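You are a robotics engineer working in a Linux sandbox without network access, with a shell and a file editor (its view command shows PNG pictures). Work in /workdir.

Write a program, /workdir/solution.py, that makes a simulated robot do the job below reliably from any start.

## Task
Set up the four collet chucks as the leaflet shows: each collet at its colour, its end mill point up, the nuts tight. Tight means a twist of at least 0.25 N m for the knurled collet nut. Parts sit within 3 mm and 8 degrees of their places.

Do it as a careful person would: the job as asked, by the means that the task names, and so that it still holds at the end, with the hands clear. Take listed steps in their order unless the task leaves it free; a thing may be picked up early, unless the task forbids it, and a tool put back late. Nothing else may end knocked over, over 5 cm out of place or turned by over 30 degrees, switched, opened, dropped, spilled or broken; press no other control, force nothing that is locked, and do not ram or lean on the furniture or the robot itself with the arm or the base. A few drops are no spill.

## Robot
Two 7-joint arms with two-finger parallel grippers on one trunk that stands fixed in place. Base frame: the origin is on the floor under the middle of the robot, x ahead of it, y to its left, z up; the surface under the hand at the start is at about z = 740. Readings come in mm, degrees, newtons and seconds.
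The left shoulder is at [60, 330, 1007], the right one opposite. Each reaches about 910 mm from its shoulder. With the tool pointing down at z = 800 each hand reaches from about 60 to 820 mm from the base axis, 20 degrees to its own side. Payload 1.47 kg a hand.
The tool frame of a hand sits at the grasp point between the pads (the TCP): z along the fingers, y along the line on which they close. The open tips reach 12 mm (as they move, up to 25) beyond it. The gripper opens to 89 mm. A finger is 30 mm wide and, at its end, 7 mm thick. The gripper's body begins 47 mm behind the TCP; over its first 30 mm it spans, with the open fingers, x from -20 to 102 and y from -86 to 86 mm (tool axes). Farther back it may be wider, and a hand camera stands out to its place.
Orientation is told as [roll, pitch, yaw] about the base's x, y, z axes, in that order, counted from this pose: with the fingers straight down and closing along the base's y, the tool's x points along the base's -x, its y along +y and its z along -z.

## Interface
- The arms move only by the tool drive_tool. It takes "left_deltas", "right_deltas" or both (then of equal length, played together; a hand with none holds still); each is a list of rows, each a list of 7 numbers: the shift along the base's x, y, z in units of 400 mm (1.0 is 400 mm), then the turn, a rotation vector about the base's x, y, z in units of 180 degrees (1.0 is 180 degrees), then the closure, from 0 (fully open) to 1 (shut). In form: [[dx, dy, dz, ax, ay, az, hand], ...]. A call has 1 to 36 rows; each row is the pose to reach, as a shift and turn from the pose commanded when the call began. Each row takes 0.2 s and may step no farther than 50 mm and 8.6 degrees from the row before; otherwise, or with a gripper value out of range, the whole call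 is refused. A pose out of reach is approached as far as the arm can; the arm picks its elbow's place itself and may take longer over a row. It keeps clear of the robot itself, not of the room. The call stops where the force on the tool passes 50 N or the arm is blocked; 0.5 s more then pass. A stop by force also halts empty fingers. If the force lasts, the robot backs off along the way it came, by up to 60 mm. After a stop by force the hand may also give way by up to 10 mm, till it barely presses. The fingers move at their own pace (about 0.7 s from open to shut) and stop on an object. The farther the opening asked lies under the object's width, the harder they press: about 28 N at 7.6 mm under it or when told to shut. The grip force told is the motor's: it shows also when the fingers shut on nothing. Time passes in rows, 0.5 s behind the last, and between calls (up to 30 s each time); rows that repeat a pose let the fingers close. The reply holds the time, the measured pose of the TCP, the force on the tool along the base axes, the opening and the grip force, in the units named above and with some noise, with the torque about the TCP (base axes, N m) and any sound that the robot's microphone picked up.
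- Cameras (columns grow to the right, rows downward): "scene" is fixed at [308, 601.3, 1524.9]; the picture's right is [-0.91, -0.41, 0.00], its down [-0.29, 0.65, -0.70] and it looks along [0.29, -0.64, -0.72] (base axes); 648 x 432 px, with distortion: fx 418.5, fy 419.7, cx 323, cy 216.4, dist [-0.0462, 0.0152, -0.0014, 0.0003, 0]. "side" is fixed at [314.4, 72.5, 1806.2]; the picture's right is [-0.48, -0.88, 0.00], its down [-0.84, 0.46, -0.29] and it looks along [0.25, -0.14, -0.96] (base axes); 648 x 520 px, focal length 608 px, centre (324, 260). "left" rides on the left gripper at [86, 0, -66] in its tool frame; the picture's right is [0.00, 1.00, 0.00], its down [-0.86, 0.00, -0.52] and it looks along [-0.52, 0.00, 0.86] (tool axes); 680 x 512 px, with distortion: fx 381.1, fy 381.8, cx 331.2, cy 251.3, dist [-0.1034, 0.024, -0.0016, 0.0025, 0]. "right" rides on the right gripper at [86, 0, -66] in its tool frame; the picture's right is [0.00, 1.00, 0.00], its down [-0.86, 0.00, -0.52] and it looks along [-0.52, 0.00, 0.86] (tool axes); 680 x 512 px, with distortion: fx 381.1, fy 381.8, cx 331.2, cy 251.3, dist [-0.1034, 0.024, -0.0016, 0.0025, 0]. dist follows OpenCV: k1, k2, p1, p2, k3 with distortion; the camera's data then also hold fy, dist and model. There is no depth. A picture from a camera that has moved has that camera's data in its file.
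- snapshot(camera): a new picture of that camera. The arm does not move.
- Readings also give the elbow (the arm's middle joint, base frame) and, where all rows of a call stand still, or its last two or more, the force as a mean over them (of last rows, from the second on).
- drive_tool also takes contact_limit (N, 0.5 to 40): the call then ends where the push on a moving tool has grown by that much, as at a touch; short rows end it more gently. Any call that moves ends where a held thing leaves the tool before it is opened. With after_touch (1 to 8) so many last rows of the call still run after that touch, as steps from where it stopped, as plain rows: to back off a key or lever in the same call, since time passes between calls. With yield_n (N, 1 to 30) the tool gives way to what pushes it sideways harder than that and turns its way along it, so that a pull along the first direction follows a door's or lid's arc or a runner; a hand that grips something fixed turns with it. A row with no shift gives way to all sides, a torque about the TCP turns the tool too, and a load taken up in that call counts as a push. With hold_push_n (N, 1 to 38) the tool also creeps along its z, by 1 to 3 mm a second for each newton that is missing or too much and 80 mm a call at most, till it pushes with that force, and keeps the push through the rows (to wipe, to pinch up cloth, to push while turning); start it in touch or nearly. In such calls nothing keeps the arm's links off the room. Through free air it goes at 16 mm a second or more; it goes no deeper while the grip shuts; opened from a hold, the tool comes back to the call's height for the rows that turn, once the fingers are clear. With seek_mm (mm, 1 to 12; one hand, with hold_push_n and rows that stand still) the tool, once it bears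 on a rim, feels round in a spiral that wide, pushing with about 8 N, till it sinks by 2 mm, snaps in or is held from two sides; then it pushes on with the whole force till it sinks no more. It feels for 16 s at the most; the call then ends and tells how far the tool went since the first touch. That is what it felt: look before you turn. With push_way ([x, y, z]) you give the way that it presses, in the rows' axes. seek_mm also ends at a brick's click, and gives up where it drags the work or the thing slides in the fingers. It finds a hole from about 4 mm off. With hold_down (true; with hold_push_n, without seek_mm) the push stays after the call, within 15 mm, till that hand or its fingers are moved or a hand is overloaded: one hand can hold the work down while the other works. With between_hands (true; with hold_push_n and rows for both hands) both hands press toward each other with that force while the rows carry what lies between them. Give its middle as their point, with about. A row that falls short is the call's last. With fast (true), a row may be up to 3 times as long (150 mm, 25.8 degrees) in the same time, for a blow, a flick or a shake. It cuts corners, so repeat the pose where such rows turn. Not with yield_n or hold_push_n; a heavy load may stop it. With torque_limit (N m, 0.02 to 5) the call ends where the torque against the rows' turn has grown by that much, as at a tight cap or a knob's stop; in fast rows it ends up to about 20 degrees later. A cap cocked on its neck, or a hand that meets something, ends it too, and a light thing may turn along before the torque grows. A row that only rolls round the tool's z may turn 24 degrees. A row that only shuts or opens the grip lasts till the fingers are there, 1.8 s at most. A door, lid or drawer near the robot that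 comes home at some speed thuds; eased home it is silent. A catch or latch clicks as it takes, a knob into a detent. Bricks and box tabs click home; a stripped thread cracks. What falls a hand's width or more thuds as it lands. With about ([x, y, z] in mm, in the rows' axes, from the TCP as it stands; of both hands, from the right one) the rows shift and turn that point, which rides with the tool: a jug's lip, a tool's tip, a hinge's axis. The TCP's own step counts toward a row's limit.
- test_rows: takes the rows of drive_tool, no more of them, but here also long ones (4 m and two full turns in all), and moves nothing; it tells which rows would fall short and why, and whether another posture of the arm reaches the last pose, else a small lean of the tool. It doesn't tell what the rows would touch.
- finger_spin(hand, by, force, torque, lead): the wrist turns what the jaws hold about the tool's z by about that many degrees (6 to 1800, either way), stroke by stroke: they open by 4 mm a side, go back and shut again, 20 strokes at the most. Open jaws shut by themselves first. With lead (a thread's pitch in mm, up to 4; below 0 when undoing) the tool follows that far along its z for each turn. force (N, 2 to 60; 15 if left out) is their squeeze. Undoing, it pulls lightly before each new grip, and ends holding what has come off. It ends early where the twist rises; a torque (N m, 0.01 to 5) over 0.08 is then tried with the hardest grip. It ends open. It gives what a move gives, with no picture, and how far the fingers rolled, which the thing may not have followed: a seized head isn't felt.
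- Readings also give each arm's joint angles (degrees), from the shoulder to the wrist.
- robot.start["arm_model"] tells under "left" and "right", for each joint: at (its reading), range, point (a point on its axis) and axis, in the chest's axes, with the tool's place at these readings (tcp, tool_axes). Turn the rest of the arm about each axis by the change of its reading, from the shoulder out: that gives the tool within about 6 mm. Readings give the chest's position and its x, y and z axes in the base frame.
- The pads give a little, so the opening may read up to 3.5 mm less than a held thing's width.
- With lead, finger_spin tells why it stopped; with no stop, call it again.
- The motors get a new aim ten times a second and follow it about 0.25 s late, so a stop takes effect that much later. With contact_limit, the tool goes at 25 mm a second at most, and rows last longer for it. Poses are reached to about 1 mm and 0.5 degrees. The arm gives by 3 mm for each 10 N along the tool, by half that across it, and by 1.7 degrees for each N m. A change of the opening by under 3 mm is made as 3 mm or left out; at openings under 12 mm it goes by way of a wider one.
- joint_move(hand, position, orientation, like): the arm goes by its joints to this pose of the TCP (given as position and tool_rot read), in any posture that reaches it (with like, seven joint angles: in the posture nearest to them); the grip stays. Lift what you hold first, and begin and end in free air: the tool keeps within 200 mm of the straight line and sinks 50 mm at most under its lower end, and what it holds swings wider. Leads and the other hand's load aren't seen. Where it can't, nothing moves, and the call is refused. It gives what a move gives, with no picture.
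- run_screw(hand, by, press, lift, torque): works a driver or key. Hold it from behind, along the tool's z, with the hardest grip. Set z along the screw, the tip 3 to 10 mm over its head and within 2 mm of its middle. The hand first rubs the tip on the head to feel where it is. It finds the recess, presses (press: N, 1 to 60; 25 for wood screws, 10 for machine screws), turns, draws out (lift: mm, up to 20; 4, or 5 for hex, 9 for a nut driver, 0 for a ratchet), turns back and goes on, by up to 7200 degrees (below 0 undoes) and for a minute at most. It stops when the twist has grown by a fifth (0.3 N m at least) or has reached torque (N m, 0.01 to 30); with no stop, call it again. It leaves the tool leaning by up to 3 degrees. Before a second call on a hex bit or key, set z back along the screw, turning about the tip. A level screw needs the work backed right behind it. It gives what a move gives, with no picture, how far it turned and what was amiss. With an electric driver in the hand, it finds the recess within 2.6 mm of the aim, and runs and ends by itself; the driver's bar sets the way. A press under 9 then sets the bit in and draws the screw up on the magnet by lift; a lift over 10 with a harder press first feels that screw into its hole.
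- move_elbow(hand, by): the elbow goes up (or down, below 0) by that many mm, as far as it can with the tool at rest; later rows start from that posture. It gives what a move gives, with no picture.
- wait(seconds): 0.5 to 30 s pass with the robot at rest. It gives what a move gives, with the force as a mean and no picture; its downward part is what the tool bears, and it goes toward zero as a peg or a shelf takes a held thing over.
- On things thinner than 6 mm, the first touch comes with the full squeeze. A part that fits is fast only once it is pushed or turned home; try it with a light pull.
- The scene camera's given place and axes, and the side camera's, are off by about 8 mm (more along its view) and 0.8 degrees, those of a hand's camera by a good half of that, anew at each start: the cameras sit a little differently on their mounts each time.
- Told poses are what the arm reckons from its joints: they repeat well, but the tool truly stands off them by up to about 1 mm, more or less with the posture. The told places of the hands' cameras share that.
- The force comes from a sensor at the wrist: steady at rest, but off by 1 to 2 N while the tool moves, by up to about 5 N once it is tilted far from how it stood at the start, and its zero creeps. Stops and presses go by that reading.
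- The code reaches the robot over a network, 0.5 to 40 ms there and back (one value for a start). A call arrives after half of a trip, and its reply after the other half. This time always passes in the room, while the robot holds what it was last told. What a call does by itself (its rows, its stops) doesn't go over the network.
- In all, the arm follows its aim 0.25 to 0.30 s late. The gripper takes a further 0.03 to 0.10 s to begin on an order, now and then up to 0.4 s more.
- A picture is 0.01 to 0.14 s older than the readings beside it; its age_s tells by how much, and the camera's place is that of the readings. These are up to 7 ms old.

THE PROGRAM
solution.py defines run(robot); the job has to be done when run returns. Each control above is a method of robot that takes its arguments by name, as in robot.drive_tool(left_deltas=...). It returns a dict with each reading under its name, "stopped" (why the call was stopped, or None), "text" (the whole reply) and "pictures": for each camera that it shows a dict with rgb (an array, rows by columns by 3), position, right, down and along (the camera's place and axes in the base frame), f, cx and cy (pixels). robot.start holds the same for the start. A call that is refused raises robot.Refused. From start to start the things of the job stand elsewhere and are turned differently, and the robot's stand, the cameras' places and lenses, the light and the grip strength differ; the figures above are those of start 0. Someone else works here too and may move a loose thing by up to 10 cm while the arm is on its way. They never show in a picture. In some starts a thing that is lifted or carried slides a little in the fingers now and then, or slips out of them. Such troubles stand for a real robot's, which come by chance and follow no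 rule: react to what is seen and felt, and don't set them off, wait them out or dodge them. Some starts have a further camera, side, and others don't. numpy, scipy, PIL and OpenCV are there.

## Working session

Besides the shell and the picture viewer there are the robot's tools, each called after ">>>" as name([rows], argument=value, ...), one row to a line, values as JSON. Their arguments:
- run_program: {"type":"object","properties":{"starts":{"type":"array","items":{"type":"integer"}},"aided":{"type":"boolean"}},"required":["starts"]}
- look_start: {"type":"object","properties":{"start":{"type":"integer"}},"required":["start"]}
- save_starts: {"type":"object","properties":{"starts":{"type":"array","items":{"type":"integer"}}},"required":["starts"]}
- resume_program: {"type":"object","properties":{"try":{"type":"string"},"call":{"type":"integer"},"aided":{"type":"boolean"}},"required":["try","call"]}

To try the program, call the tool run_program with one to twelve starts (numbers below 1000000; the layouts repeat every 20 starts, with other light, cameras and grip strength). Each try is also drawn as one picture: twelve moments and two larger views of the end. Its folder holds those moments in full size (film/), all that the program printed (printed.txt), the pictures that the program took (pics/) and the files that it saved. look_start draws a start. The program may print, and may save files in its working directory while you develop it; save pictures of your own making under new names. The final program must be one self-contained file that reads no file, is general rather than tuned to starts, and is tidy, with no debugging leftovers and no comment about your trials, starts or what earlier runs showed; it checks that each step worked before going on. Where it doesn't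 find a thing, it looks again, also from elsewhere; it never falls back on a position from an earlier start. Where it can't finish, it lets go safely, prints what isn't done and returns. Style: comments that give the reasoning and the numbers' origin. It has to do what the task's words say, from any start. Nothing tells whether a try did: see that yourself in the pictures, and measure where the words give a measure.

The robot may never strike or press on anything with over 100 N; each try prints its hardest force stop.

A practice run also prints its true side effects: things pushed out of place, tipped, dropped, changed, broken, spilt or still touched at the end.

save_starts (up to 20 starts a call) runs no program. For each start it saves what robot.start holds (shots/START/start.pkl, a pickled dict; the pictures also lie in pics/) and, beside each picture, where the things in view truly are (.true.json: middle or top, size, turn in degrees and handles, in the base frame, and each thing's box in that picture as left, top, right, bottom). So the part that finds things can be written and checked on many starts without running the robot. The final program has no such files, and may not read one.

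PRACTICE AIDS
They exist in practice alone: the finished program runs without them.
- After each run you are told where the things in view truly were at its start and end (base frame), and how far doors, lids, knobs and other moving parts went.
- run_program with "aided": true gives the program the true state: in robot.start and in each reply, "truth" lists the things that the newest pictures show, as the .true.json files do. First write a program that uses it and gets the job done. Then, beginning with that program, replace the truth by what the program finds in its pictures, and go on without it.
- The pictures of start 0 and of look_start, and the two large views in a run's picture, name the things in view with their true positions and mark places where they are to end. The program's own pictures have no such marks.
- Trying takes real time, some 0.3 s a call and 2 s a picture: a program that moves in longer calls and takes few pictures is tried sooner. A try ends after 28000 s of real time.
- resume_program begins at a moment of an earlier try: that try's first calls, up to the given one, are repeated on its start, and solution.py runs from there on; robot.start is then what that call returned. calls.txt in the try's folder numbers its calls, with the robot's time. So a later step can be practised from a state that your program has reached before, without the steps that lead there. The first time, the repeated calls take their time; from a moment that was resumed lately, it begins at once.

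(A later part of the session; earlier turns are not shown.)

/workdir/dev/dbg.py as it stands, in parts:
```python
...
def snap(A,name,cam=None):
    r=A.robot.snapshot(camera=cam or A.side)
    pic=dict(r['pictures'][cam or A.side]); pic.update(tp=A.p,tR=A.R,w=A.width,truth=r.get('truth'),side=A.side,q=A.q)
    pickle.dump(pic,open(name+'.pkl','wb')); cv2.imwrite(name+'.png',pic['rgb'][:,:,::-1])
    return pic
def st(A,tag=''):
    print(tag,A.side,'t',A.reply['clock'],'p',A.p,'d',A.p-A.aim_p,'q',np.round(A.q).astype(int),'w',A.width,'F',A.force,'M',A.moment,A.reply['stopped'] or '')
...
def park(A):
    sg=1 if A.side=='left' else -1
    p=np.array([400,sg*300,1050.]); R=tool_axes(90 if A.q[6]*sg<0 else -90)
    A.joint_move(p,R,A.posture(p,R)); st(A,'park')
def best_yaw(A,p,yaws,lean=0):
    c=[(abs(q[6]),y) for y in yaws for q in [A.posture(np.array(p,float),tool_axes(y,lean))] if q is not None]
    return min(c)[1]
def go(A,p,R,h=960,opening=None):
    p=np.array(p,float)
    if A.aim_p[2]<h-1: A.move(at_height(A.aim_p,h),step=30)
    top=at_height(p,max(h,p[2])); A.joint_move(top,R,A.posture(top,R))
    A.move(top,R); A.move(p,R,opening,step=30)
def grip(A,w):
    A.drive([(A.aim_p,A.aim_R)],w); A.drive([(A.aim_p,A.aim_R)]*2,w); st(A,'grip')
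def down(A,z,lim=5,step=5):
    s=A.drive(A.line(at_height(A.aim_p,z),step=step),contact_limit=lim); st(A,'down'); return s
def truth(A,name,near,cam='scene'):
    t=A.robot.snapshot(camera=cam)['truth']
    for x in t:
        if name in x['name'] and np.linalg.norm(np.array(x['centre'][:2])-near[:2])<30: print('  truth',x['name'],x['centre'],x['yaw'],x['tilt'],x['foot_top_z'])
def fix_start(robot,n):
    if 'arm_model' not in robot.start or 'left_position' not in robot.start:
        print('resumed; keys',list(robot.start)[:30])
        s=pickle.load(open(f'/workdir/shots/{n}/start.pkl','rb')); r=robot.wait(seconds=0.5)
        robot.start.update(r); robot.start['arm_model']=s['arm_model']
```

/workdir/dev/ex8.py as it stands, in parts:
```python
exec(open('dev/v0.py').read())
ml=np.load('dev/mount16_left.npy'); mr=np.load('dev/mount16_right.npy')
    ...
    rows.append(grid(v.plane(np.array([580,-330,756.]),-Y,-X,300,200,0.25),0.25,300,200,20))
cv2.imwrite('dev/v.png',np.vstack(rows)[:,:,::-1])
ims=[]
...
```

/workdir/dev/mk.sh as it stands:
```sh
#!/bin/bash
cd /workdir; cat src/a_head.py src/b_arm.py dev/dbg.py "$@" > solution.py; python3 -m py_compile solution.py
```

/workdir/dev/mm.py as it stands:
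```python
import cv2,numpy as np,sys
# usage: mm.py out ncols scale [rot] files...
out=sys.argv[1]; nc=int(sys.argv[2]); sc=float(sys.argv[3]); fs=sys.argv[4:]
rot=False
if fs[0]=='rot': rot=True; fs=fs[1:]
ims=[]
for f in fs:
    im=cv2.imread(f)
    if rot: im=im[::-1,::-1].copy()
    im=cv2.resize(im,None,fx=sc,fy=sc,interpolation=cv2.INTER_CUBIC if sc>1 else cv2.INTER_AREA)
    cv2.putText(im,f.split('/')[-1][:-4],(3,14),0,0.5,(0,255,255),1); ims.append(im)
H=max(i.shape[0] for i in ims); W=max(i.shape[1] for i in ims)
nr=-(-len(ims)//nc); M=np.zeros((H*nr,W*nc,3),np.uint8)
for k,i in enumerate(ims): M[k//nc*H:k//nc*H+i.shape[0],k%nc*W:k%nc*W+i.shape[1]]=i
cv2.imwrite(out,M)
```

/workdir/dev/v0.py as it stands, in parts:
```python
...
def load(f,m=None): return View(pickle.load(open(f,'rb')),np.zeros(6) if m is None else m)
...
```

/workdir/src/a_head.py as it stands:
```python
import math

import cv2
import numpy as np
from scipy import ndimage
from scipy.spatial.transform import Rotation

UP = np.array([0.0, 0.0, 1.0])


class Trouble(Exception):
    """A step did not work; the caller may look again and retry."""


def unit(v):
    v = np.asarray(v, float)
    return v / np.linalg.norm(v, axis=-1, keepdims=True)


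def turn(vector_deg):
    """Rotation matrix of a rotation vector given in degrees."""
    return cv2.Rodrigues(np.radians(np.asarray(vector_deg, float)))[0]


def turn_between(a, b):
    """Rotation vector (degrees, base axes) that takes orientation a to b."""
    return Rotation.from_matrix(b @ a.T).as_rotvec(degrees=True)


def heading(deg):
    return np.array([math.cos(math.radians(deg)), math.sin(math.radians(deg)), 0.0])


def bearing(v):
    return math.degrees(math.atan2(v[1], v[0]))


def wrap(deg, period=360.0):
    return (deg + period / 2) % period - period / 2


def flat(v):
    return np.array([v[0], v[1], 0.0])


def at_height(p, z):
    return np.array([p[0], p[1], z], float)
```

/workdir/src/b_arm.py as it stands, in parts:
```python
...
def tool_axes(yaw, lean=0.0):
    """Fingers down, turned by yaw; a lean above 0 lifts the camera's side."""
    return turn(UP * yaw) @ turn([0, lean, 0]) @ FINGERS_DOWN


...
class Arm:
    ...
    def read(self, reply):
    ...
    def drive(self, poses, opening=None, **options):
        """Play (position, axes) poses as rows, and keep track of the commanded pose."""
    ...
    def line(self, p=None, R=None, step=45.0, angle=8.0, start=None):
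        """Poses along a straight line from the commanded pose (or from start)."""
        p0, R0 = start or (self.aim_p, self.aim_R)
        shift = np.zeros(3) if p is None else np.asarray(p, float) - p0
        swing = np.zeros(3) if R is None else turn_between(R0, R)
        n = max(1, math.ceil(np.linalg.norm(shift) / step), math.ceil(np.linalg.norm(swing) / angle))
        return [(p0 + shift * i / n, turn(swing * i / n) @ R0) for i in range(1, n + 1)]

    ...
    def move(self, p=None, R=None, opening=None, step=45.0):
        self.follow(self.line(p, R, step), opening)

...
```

View /workdir/dev/m0.png

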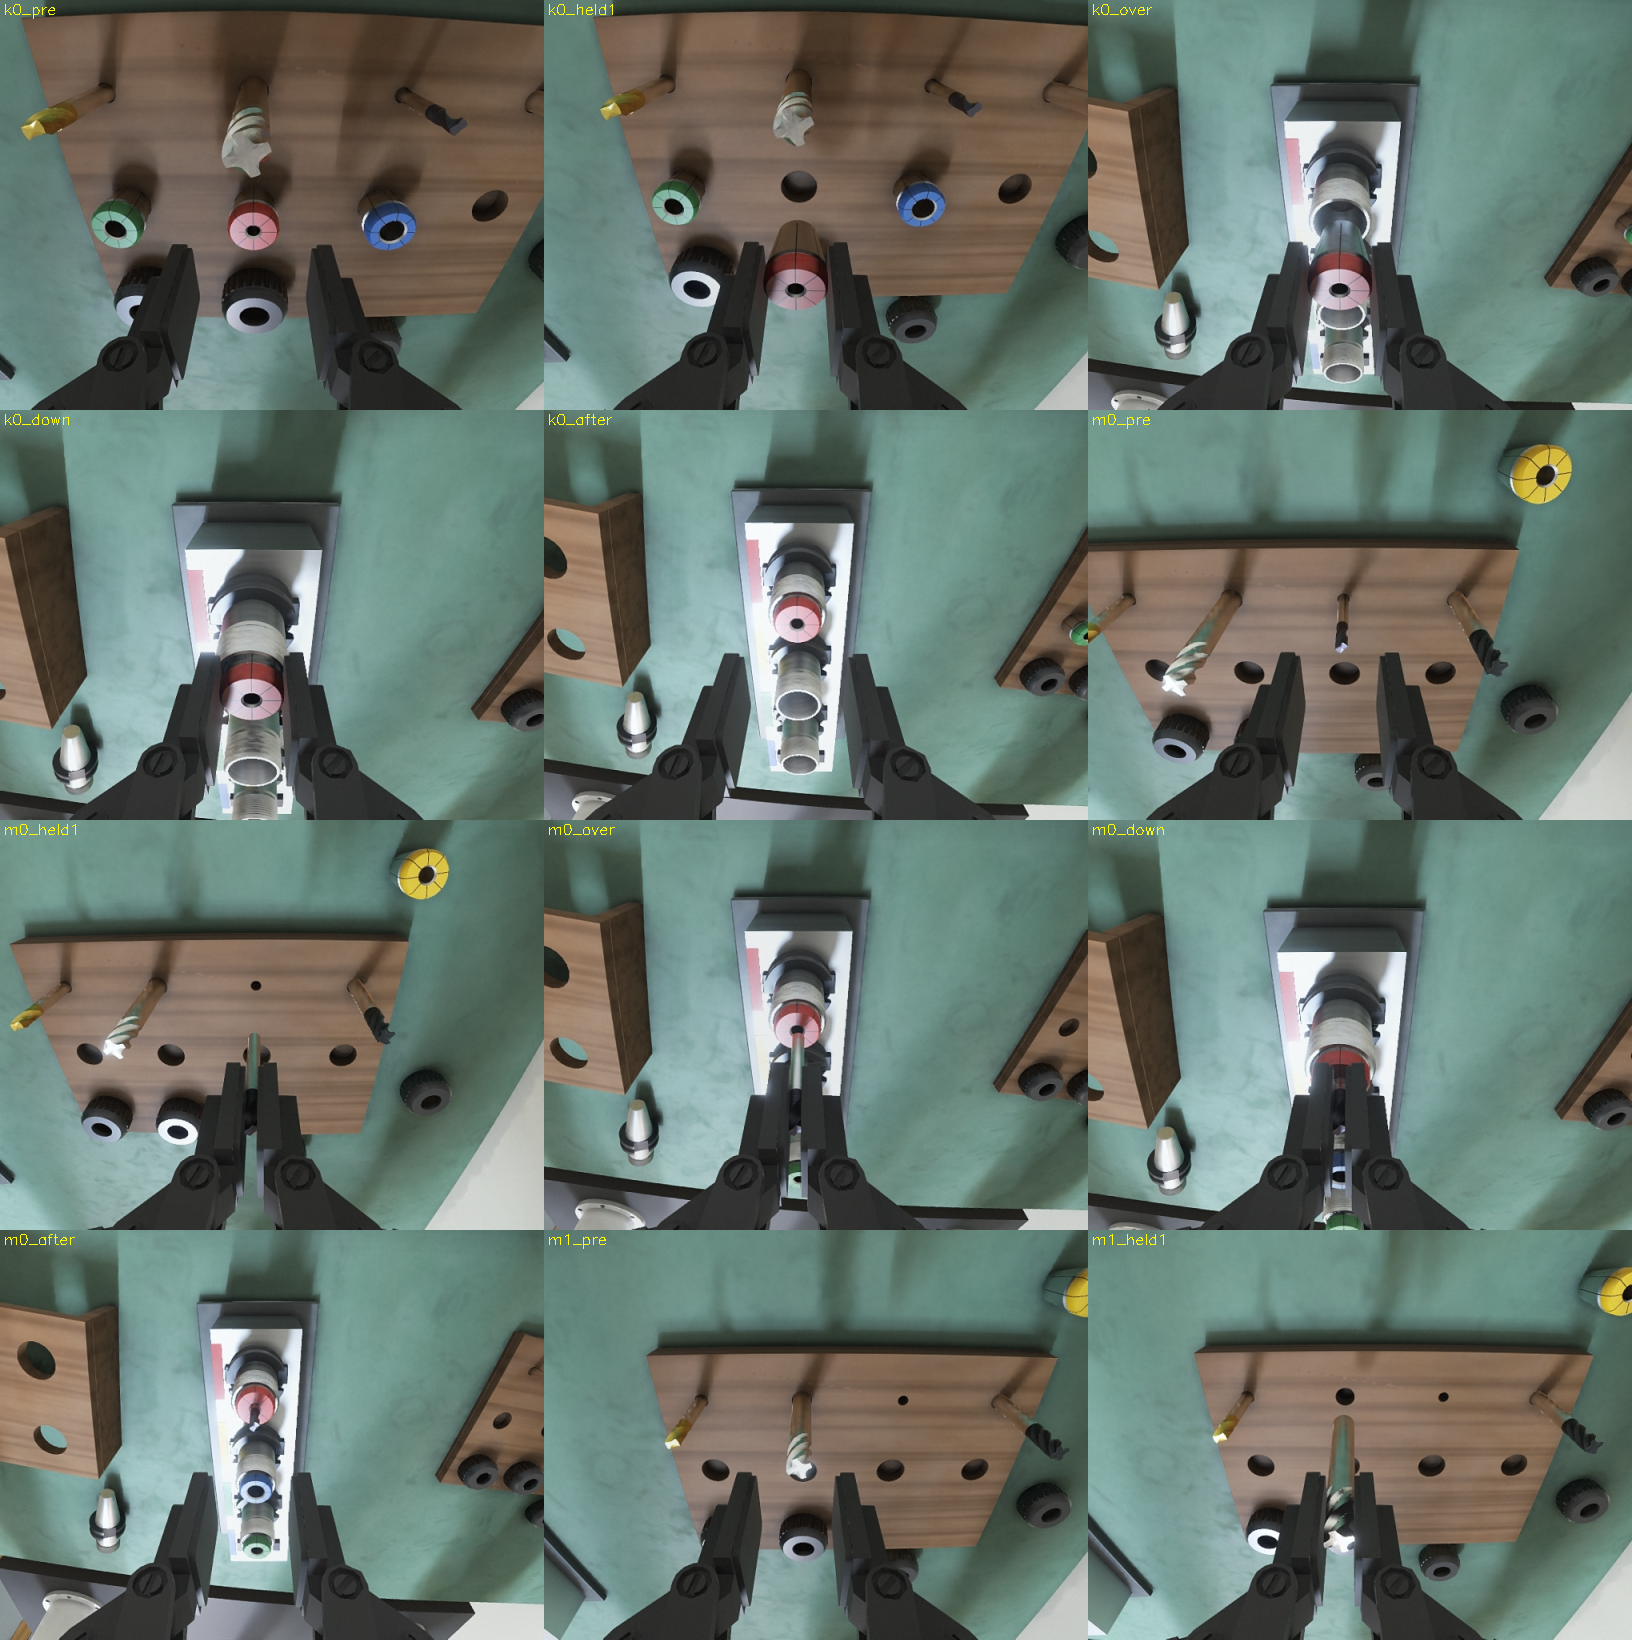

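View /workdir/runs/009_start16/film.png

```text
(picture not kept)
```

```bash
cd /workdir && sed -n 170,182p runs/009_start16/calls.txt; cat > dev/t3.py <<'EOF'
def spin(A,**k):
    r=A.read(A.robot.finger_spin(hand=A.side,**k)); A.aim_p,A.aim_R=A.p,A.R; st(A,'spin')
    print('   ',{k:v for k,v in r.items() if not k.startswith(('left','right','chest')) and k not in('text','truth','pictures')}); return r
def run(robot):
    fix_start(robot,16)
    L=Arm(robot,'left'); R=Arm(robot,'right'); A=R; A.opening=30
    B=np.array([507.7,36.1,802]); by=-170.8
    S=[B+heading(by)*70*(k-1.5) for k in range(4)]
    for k,c,top,d,off in ((2,(647,-432),818,10,2),):
        y=best_yaw(A,[*c,900],[90,180,270])
        go(A,[*c,top+45],tool_axes(y),opening=30); snap(A,f'm{k}_pre')
        A.move([*c,top-22+25]); grip(A,0); snap(A,f'm{k}_held0')
        A.move([*c,880],step=20); A.drive([(A.aim_p,A.aim_R)]*3); st(A,'lifted'); snap(A,f'm{k}_held1')
        y2=best_yaw(A,S[k]+UP*100,[by,by+90,by+180,by+270])
        reach=top+3-746
        go(A,at_height(S[k],875+reach)+[off,0,0],tool_axes(y2),h=980); snap(A,f'm{k}_over')
        down(A,895,3,3); snap(A,f'm{k}_down'); print('foot',A.p[2]-reach)
        if A.p[2]-reach>855:
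            A.drive([(A.aim_p,A.aim_R)]*3,hold_push_n=5,seek_mm=4); st(A,'seek'); print(A.reply['text'][-400:]); print('foot',A.p[2]-reach); snap(A,f'm{k}_seek')
        grip(A,30); A.move(at_height(A.aim_p,970)); snap(A,f'm{k}_after'); truth(A,'mill',S[k],'right')
    for k,c,off in ((0,(521,-228),0),(2,(521,-296),1.5)):
        y=best_yaw(A,[*c,900],[90,180,270])
        go(A,[*c,830],tool_axes(y),opening=60); snap(A,f'n{k}_pre')
        A.move([*c,756+3+23.6]); grip(A,30); snap(A,f'n{k}_held0')
        A.move([*c,850],step=20); A.drive([(A.aim_p,A.aim_R)]*3); st(A,'lifted'); snap(A,f'n{k}_held1')
        y2=best_yaw(A,S[k]+UP*100,[by,by+90,by+180,by+270])
        go(A,at_height(S[k],945)+[off,0,0],tool_axes(y2)); snap(A,f'n{k}_over')
        down(A,860,4); snap(A,f'n{k}_down'); print('nut bottom',A.p[2]-26.6); truth(A,'nut',S[k],'right')
        for i in range(3):
            r=spin(A,by=1800,force=25,torque=0.5,lead=1.5); snap(A,f'n{k}_spin{i}'); truth(A,'nut',S[k],'right')
            if i==0: print(r['text'][-500:])
            if r['stopped']: break
        A.opening=60; A.move(at_height(A.aim_p,970)); snap(A,f'n{k}_after')
    park(A)
EOF
dev/mk.sh dev/t3.py
```

```text
170 160.5 s joint_move
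171 162.0 s drive_tool
172 162.9 s drive_tool
173 162.9 s snapshot
174 166.3 s drive_tool
175 166.3 s snapshot
176 167.5 s drive_tool
177 168.4 s drive_tool
178 169.3 s drive_tool
179 169.3 s snapshot
180 169.4 s snapshot
181 171.0 s joint_move
182 171.8 s drive_tool
```

>>> resume_program(try="009_start16", call=180, aided=true)

```text
start 16: the program ran to its end; ended at 437 s after 78 calls; force stops 0; side effects: none; picture: runs/010_start16/film.png
truly, at the start (base frame, mm): setting block middle [508.0, 36.0, 774.0], turned -171.0 degrees; collet chuck middle [520.0, 320.0, 808.0], turned 87.0 degrees; red collet middle [587.0, -296.0, 763.0], turned 90.0 degrees; six millimetre end mill middle [647.0, -364.0, 774.0], turned 90.0 degrees; collet chuck middle [361.0, 219.0, 763.0], turned 84.0 degrees; yellow collet middle [720.0, -456.0, 757.0], turned -169.0 degrees; eight millimetre end mill middle [647.0, -228.0, 777.0], turned 90.0 degrees; collet chuck middle [600.0, 317.0, 808.0], turned 177.0 degrees; green collet middle [587.0, -228.0, 763.0], turned 90.0 degrees; ten millimetre end mill middle [647.0, -432.0, 782.0], turned 90.0 degrees; collet chuck middle [597.0, 237.0, 808.0], turned 87.0 degrees; blue collet middle [587.0, -364.0, 763.0], turned 90.0 degrees; twelve millimetre end mill middle [647.0, -296.0, 787.0], turned 90.0 degrees; knurled collet nut middle [521.0, -228.0, 767.0], turned 90.0 degrees; knurled collet nut middle [521.0, -296.0, 767.0], turned 90.0 degrees; knurled collet nut middle [453.0, -393.0, 751.0], turned 163.0 degrees
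truly, at the end (base frame, mm): setting block middle [508.0, 36.0, 774.0], turned -171.0 degrees; collet chuck middle [612.0, 54.0, 806.0], turned 11.0 degrees; red collet middle [586.0, -296.0, 763.0], turned 74.0 degrees; six millimetre end mill middle [613.0, 55.0, 862.0], turned 99.0 degrees; collet chuck middle [361.0, 219.0, 763.0], turned 84.0 degrees; yellow collet middle [720.0, -456.0, 757.0], turned -169.0 degrees; eight millimetre end mill middle [647.0, -228.0, 777.0], turned 90.0 degrees; collet chuck middle [474.0, 30.0, 806.0], turned -169.0 degrees; green collet middle [473.0, 31.0, 850.0], turned 105.0 degrees; ten millimetre end mill middle [473.0, 31.0, 869.0], turned 96.0 degrees; collet chuck middle [543.0, 42.0, 806.0], turned 8.0 degrees; blue collet middle [543.0, 42.0, 850.0], turned 105.0 degrees; twelve millimetre end mill middle [647.0, -296.0, 787.0], turned 90.0 degrees; knurled collet nut middle [612.0, 54.0, 861.0], turned 100.0 degrees; knurled collet nut middle [474.0, 30.0, 861.0], turned 86.0 degrees; knurled collet nut middle [453.0, -393.0, 751.0], turned 163.0 degrees
9.9]
chest position: [-0.1, 0.0, 1007.0]
chest axes: [[1.0, 0.0, 0.0], [0.0, 1.0, 0.0], [0.0, 0.0, 1.0]]
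fingers rolled: 1040.0
strokes: 7
spin right t 308.3 p [611.3  54.1 877. ] d [0. 0. 0.] q [34 46  1 65 -2 69 48] w 62.7 F [-0.4  0.  -0.6] M [ 0.   -0.06  0.01] the twist at the wrist rose to the torque asked for
    {'stopped': 'the twist at the wrist rose to the torque asked for', 'clock': 308.3, 'fingers rolled': 209.0, 'strokes': 4}
  truth knurled collet nut [612.0, 54.0, 861.0] 100.0 0 [850.0, 872.0]
grip right t 318.6 p [ 520.7 -296.1  782.2] d [-0.15 -0.15 -0.2 ] q [  4  16   0 130   0  33   4] w 41.9 F [-0.7 -0.1 -0.7] M [-0.03 -0.08  0.  ] 
lifted right t 321.1 p [ 520.9 -296.1  849.9] d [-0.05  0.   -0.15] q [  4   8   0 128   0  44   4] w 41.9 F [-0.3  0.  -1.5] M [ 0.   -0.05  0.  ] 
down right t 330.5 p [474.1  30.7 880.4] d [0. 0. 0.] q [ 41  20   0 105   0  54  32] w 41.9 F [ 0.1  0.7 -2.3] M [-0.04 -0.1   0.  ] stopped in row 15 (right hand): the force on the tool changed by as much as was asked; the commanded pose now lies on the row's line, as far along as the tool got
nut bottom 853.8
  truth knurled collet nut [474.0, 31.0, 865.0] 99.0 0 [854.0, 876.0]
spin right t 395.7 p [473.7  30.8 876. ] d [0. 0. 0.] q [ 48  21  -8 106   4  54 159] w 63.7 F [-0.3  0.1 -0.2] M [-0.02 -0.05  0.01] 
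    {'stopped': None, 'clock': 395.7, 'fingers rolled': 1030.0, 'strokes': 7}
  truth knurled collet nut [474.0, 31.0, 861.0] 149.0 0 [850.0, 872.0]
8.2, 95.2]
left_elbow: [-25.1, 338.0, 1292.0]
right_position: [473.7, 30.8, 876.0]
right_tool_rot: [0.7, 0.2, 59.2]
right_force: [-0.3, 0.1, -0.2]
right_mean force: [-0.48, 0.17, -0.21]
right_moment: [-0.02, -0.05, 0.01]
right_grip_width: 63.7
right_grip_force: 0.0
right_joint angles: [48.3, 20.8, -8.2, 105.5, 4.3, 54.4, 158.9]
right_elbow: [166.8, -221.1, 1262.0]
chest position: [-0.1, 0.0, 1007.0]
chest axes: [[1.0, 0.0, 0.0], [0.0, 1.0, 0.0], [0.0, 0.0, 1.0]]
fingers rolled: 1030.0
strokes: 7
spin right t 433.9 p [473.5  30.8 874.9] d [0. 0. 0.] q [ 42  20  -2 106   1  53 124] w 62.7 F [-0.3  0.  -0.4] M [ 0.   -0.05  0.01] the twist at the wrist rose to the torque asked for
    {'stopped': 'the twist at the wrist rose to the torque asked for', 'clock': 433.9, 'fingers rolled': 320.0, 'strokes': 4}
  truth knurled collet nut [474.0, 30.0, 861.0] 86.0 0 [850.0, 872.0]
park right t 436.8 p [ 400.2 -300.5 1049.7] d [0. 0. 0.] q [  5 -27   0 129   0  78  95] w 60.2 F [-0.8 -0.1 -0.3] M [ 0.03 -0.12  0.01]
```

```bash
cd /workdir && grep -v "^left_\|^right_\|^chest" runs/010_start16/printed.txt | head -32| cut -c1-220; python3 dev/mm.py dev/m0.png 3 0.8 runs/010_start16/m2_{pre,over,down,after}.png runs/010_start16/n0_{pre,held1,over,down,spin0,spin1,after}.png runs/010_start16/n2_after.png
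```

```text
grip right t 170.9 p [ 647.6 -431.8  821.1] d [0.3  0.1  0.05] q [-10  34   0  95   0  51 -10] w 9.9 F [-0.1  0.1 -0.1] M [-0.04 -0.01  0.01] 
lifted right t 173.2 p [ 647.3 -431.6  879.5] d [ 0.15  0.2  -0.4 ] q [ -9  29   0  92   0  59 -10] w 9.9 F [-0.6  0.5 -0.7] M [-0.07 -0.08  0.  ] 
down right t 184.0 p [475.   31.4 907.9] d [0. 0. 0.] q [ 41  18   0 103   0  59  32] w 9.9 F [-0.5  0.3  0. ] M [-0.03 -0.08  0.01] stopped in row 17 (right hand): the force on the tool changed by as much as was asked; 
foot 832.9
grip right t 186.9 p [475.   31.4 906.9] d [ 0.  0. -1.] q [ 41  19   0 103   0  58  32] w 29.4 F [-0.3  0.2 -0.2] M [-0.04 -0.04  0.01] 
  truth ten millimetre end mill [475.0, 31.0, 869.0] 99.0 0 [833.0, 905.0]
grip right t 194.4 p [ 520.5 -227.9  782.7] d [-0.35  0.05  0.3 ] q [ 21  18  -9 128   5  34   9] w 41.9 F [-0.5  0.4 -0.4] M [-0.07 -0.08  0.  ] 
lifted right t 196.9 p [ 521.  -227.5  850.3] d [0.1  0.3  0.15] q [ 22  10 -10 126   2  45  11] w 41.9 F [-0.5  0.3 -1.2] M [-0.05 -0.07  0.  ] 
down right t 205.9 p [611.1  53.2 880.8] d [0. 0. 0.] q [34 46  1 65  0 70 26] w 41.9 F [ 0.5  2.9 -0.7] M [-0.06 -0.09  0.01] stopped in row 15 (right hand): the force on the tool changed by as much as was asked; the co
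nut bottom 854.1999999999999
  truth knurled collet nut [612.0, 53.0, 866.0] 98.0 0 [854.0, 877.0]
spin right t 271.2 p [611.6  53.6 877.8] d [0. 0. 0.] q [ 47  47 -20  65  15  70 159] w 63.7 F [-0.4  0.  -0.3] M [ 0.   -0.07  0.  ] 
    {'stopped': None, 'clock': 271.2, 'fingers rolled': 1040.0, 'strokes': 7}
  truth knurled collet nut [612.0, 53.0, 861.0] 138.0 0 [850.0, 872.0]
8.2, 95.2]
fingers rolled: 1040.0
strokes: 7
spin right t 308.3 p [611.3  54.1 877. ] d [0. 0. 0.] q [34 46  1 65 -2 69 48] w 62.7 F [-0.4  0.  -0.6] M [ 0.   -0.06  0.01] the twist at the wrist rose to the torque asked for
    {'stopped': 'the twist at the wrist rose to the torque asked for', 'clock': 308.3, 'fingers rolled': 209.0, 'strokes': 4}
  truth knurled collet nut [612.0, 54.0, 861.0] 100.0 0 [850.0, 872.0]
grip right t 318.6 p [ 520.7 -296.1  782.2] d [-0.15 -0.15 -0.2 ] q [  4  16   0 130   0  33   4] w 41.9 F [-0.7 -0.1 -0.7] M [-0.03 -0.08  0.  ] 
lifted right t 321.1 p [ 520.9 -296.1  849.9] d [-0.05  0.   -0.15] q [  4   8   0 128   0  44   4] w 41.9 F [-0.3  0.  -1.5] M [ 0.   -0.05  0.  ] 
down right t 330.5 p [474.1  30.7 880.4] d [0. 0. 0.] q [ 41  20   0 105   0  54  32] w 41.9 F [ 0.1  0.7 -2.3] M [-0.04 -0.1   0.  ] stopped in row 15 (right hand): the force on the tool changed by as much as was asked;
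nut bottom 853.8
  truth knurled collet nut [474.0, 31.0, 865.0] 99.0 0 [854.0, 876.0]
spin right t 395.7 p [473.7  30.8 876. ] d [0. 0. 0.] q [ 48  21  -8 106   4  54 159] w 63.7 F [-0.3  0.1 -0.2] M [-0.02 -0.05  0.01] 
    {'stopped': None, 'clock': 395.7, 'fingers rolled': 1030.0, 'strokes': 7}
  truth knurled collet nut [474.0, 31.0, 861.0] 149.0 0 [850.0, 872.0]
8.2, 95.2]
fingers rolled: 1030.0
strokes: 7
spin right t 433.9 p [473.5  30.8 874.9] d [0. 0. 0.] q [ 42  20  -2 106   1  53 124] w 62.7 F [-0.3  0.  -0.4] M [ 0.   -0.05  0.01] the twist at the wrist rose to the torque asked for
```

View /workdir/dev/m0.png

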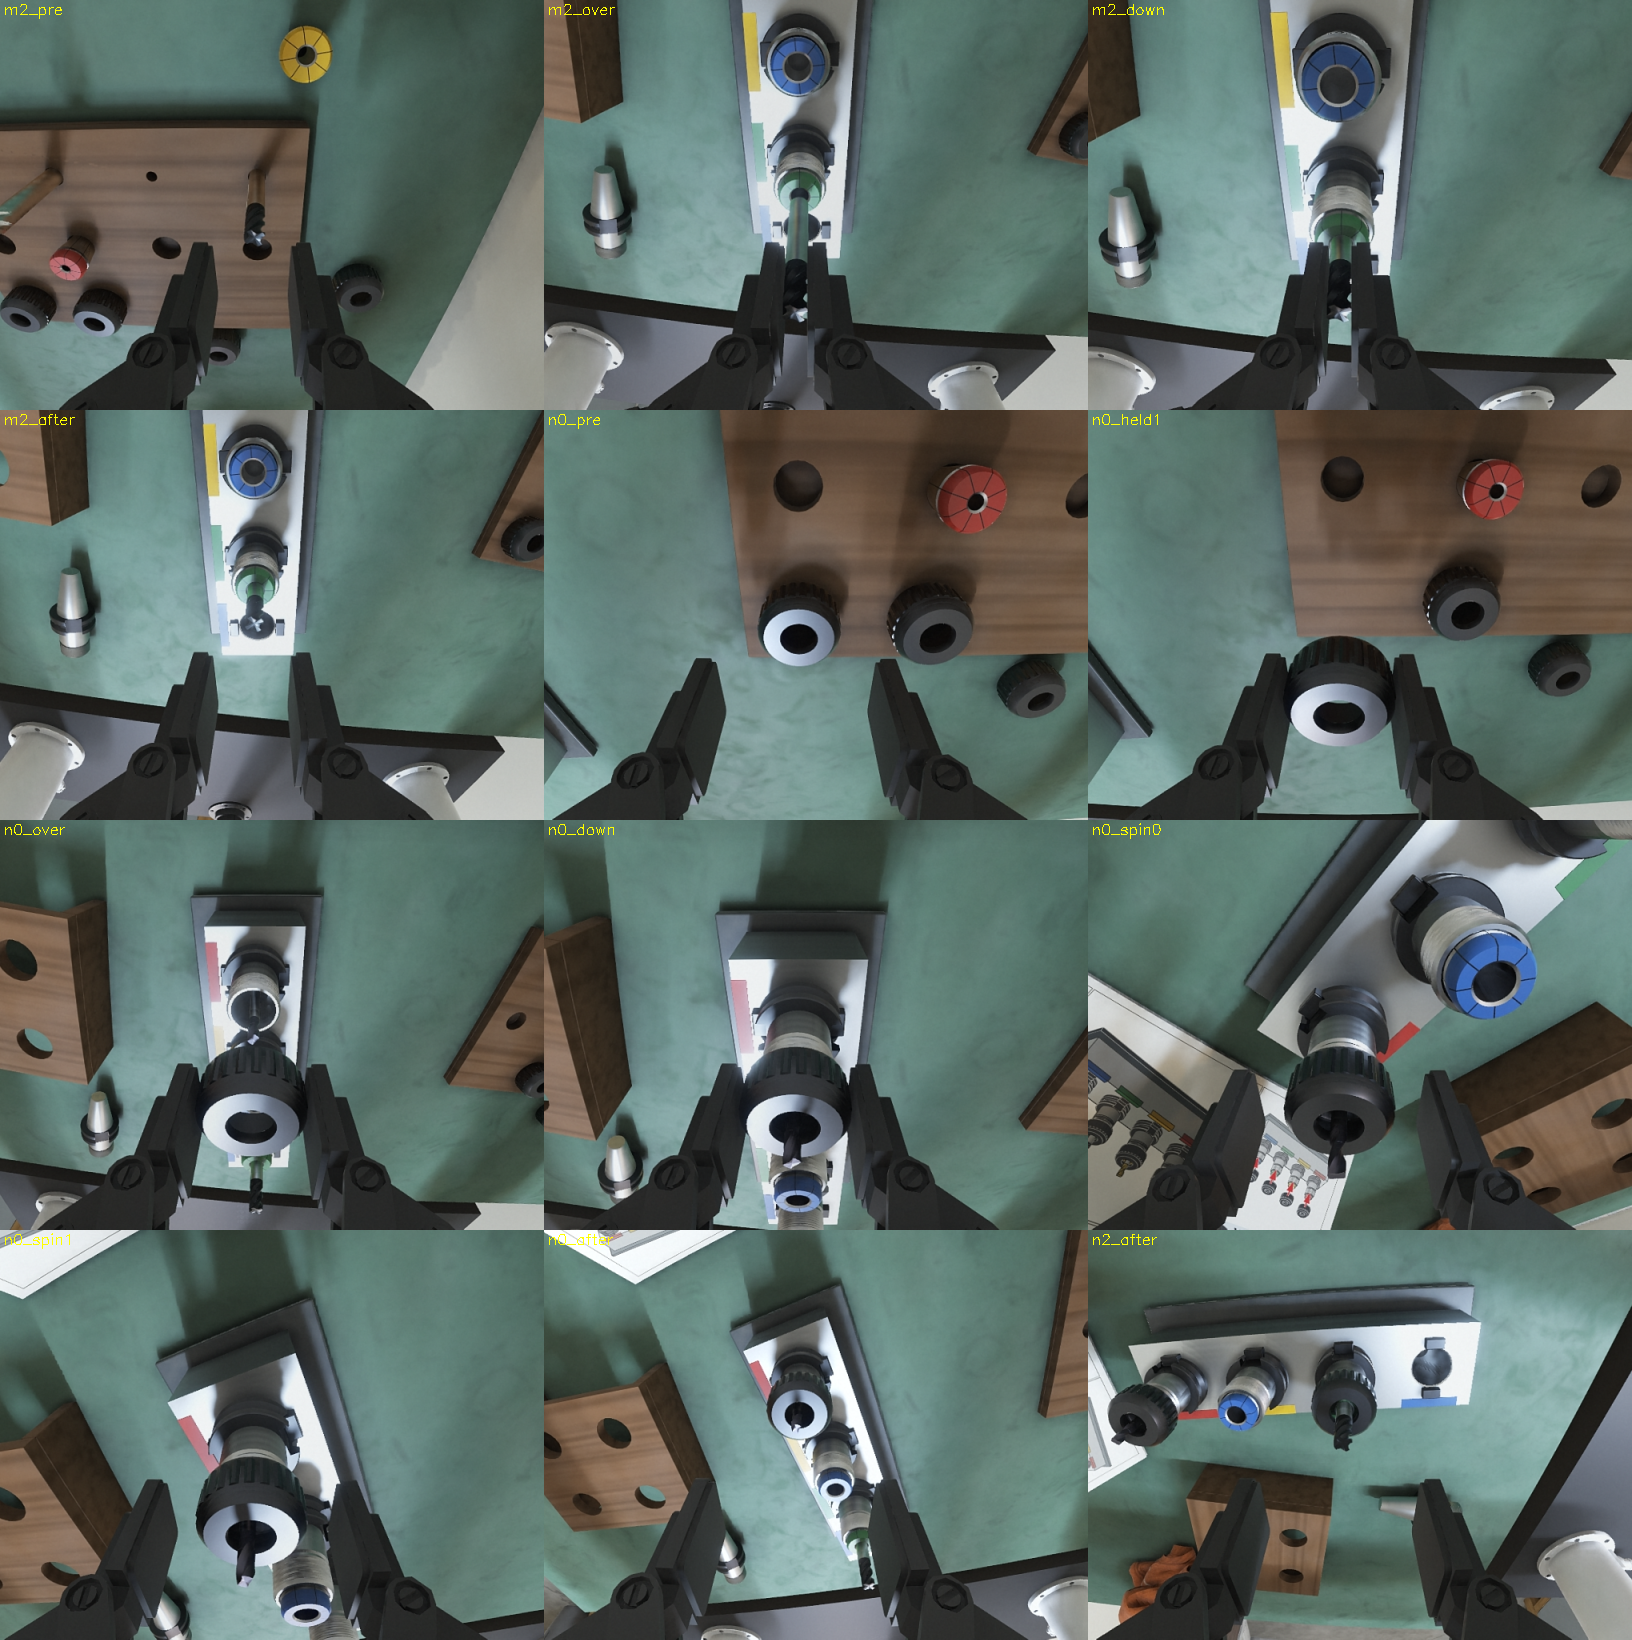

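```bash
cd /workdir && cat > dev/chart.py <<'EOF'
exec(open('dev/v0.py').read())
import json
def things(n):
    s=pickle.load(open(f'shots/{n}/start.pkl','rb')); out=[]
    for f in sorted(glob.glob(f'shots/{n}/pics/*.true.json')):
        t=json.load(open(f))['things']
        if len(t)>len(out): out=t
    return out
ims=[]
for n in range(20):
    im=np.full((300,560,3),255,np.uint8); P=lambda p:(int((520-p[1])/2),int((850-p[0])/2))
    for sy in(330,-330): cv2.circle(im,P((60,sy)),350,(200,200,200),1)
    for t in things(n):
        c=np.array(t['centre']); nm=t['name']
        if 'block' in nm:
            a,b=heading(t['yaw']),heading(t['yaw']+90)
            cv2.polylines(im,[np.array([P(c+a*152*i+b*55*j) for i,j in((1,1),(1,-1),(-1,-1),(-1,1))])],True,(0,0,0))
            for k,col in enumerate([(0,0,255),(0,200,200),(0,160,0),(255,0,0)]): cv2.circle(im,P(c+a*70*(k-1.5)),8,col,1)
        elif 'chuck' in nm:
            if t['tilt']>45: cv2.line(im,P(c-heading(t['yaw']+90)*45),P(c+heading(t['yaw']+90)*45),(120,120,120),16)
            else: cv2.circle(im,P(c),11,(120,120,120),-1 if c[2]<800 else 2)
        elif 'nut' in nm: cv2.circle(im,P(c),10,(0,0,0) if t['tilt']<5 else (255,0,255),-1)
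        elif 'mill' in nm: cv2.circle(im,P(c),3,(0,0,0),-1)
        else: cv2.circle(im,P(c),6,dict(red=(0,0,255),yellow=(0,200,200),green=(0,160,0),blue=(255,0,0))[nm.split()[0]],-1)
    cv2.putText(im,str(n),(5,20),0,0.7,(0,0,0),2); cv2.rectangle(im,(0,0),(559,299),(0,0,0)); ims.append(im)
cv2.imwrite('dev/v.png',np.vstack([np.hstack(ims[i:i+3]+[np.zeros_like(ims[0])]*(3-len(ims[i:i+3]))) for i in range(0,20,3)]))
EOF
python3 dev/chart.py; ls runs/003_start16/*.png | head -30
```

```text
runs/003_start16/block0.png
runs/003_start16/block1.png
runs/003_start16/chuck0.png
runs/003_start16/chuck1.png
runs/003_start16/chuck2.png
runs/003_start16/collet0.png
runs/003_start16/collet1.png
runs/003_start16/collet2.png
runs/003_start16/film.png
runs/003_start16/leaf0.png
runs/003_start16/leaf1.png
runs/003_start16/leaf2.png
runs/003_start16/leaf3.png
runs/003_start16/leaf4.png
runs/003_start16/mill0.png
runs/003_start16/nut0.png
```

View /workdir/dev/v.png

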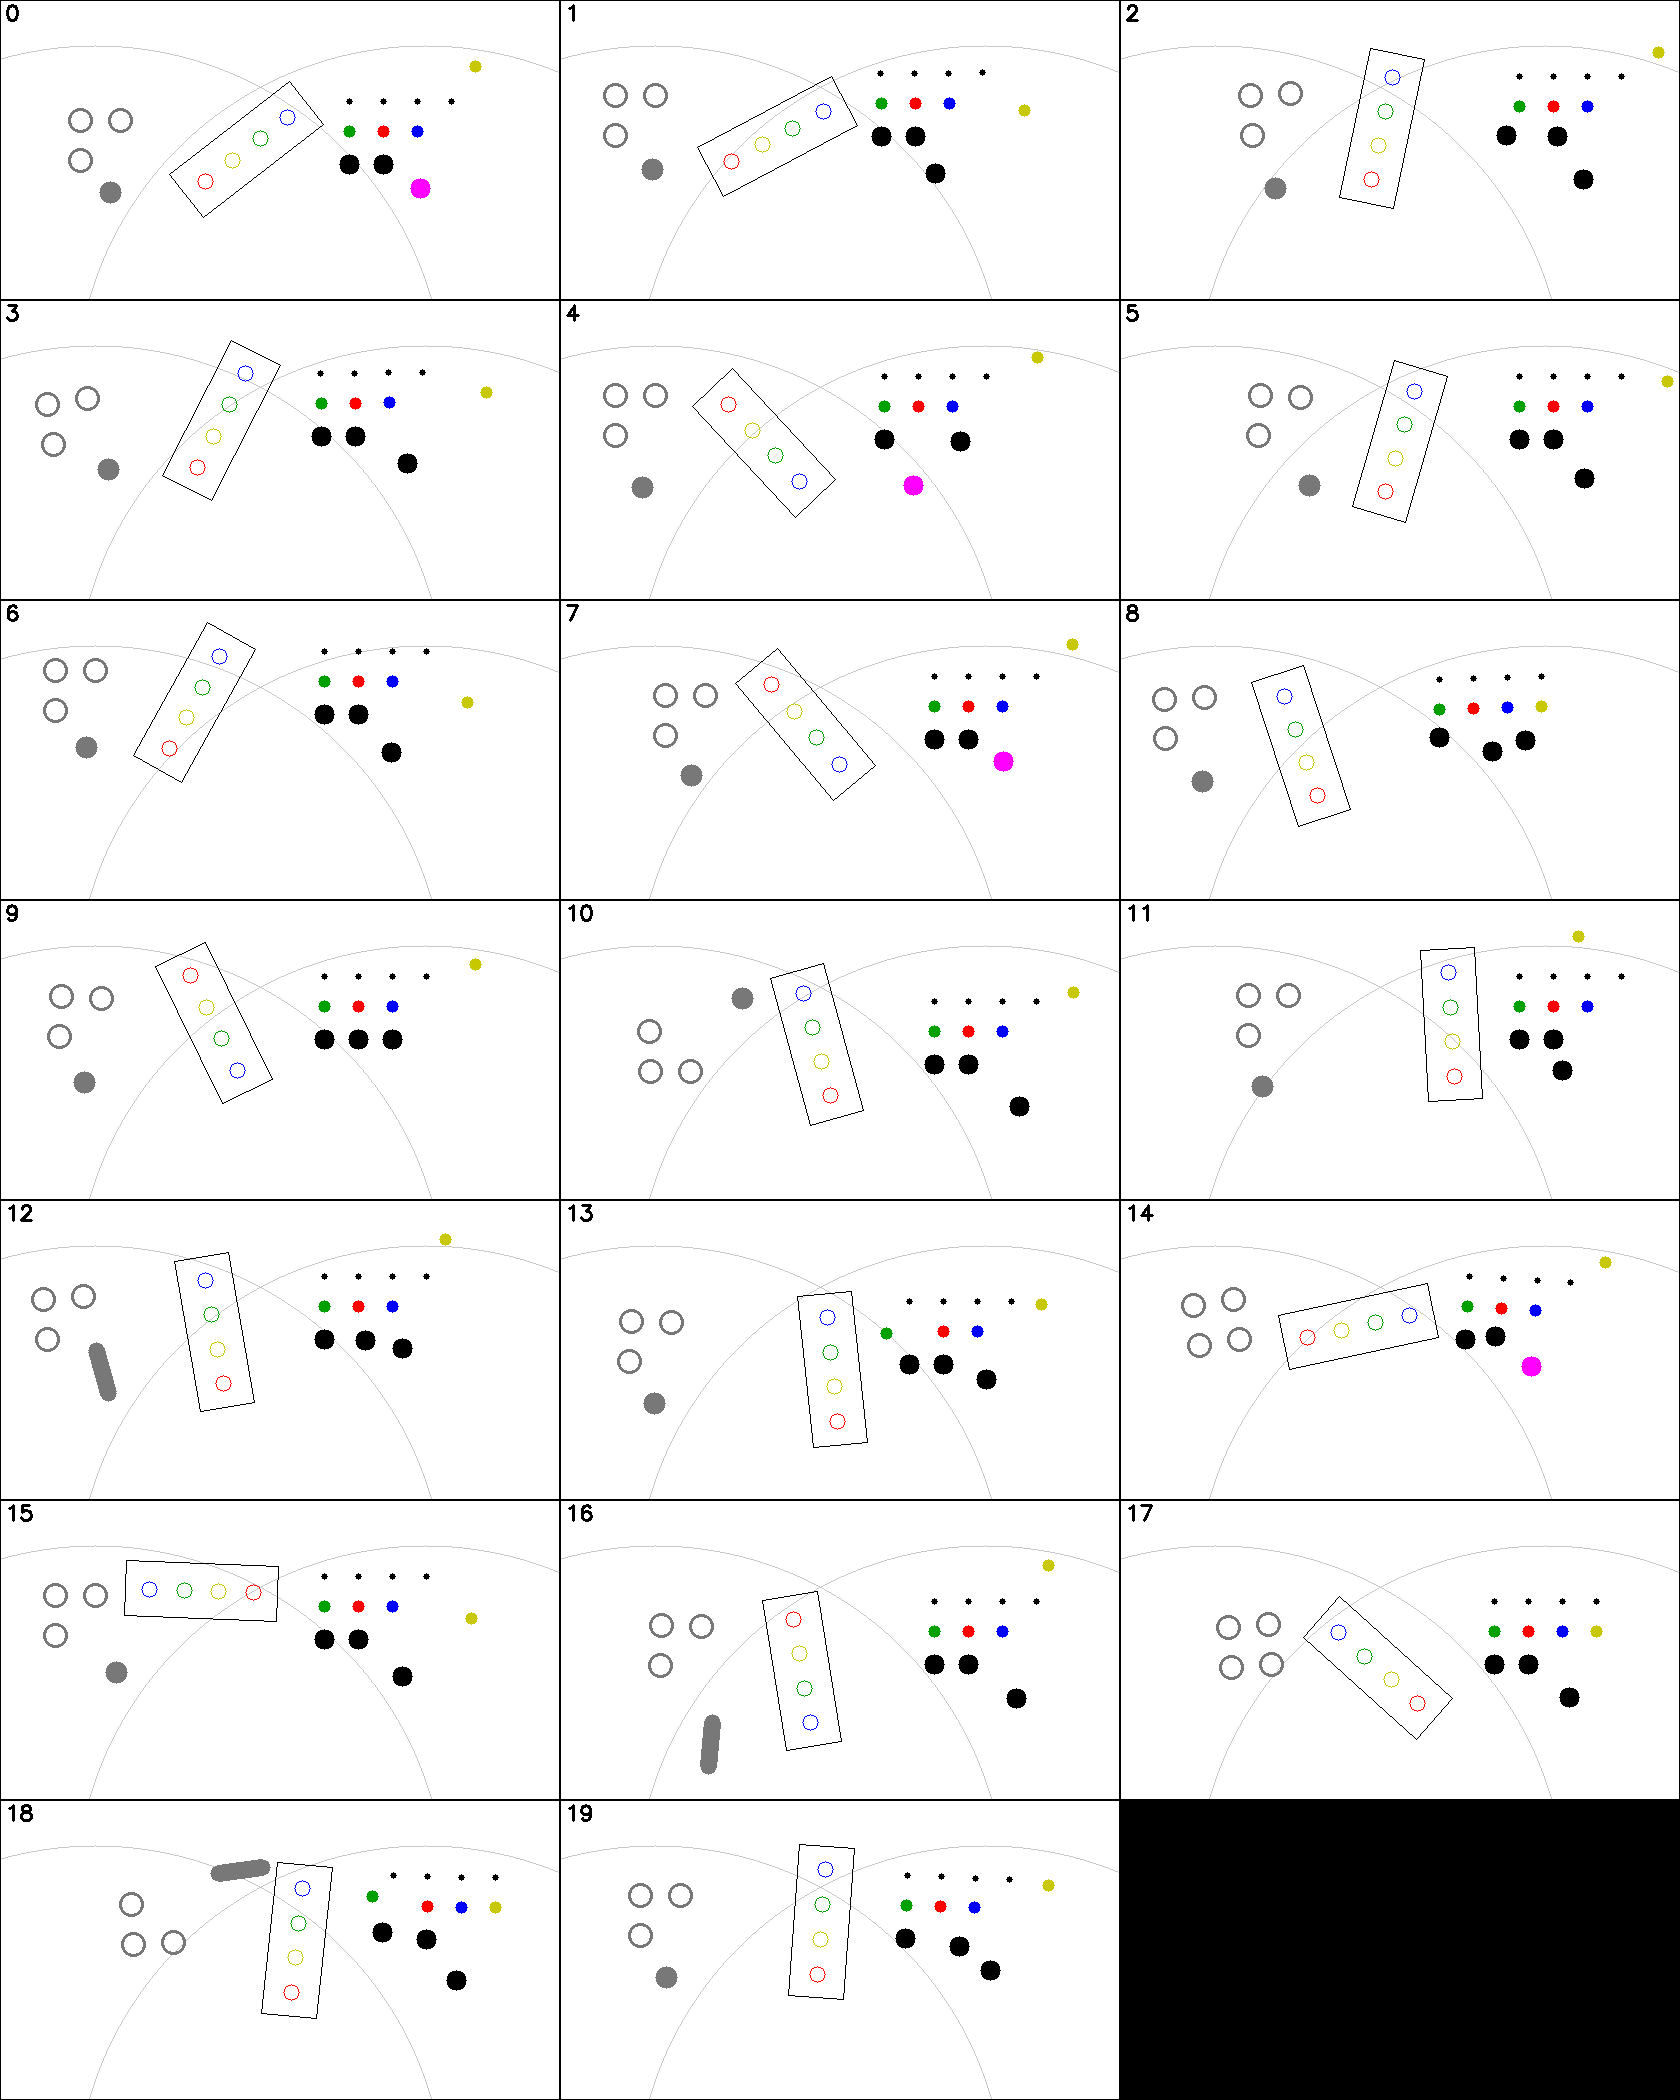

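```bash
cd /workdir && python3 dev/mm.py dev/m0.png 2 1.3 runs/003_start16/leaf{0,1,2,3}.png
```

```text
(no output)
```

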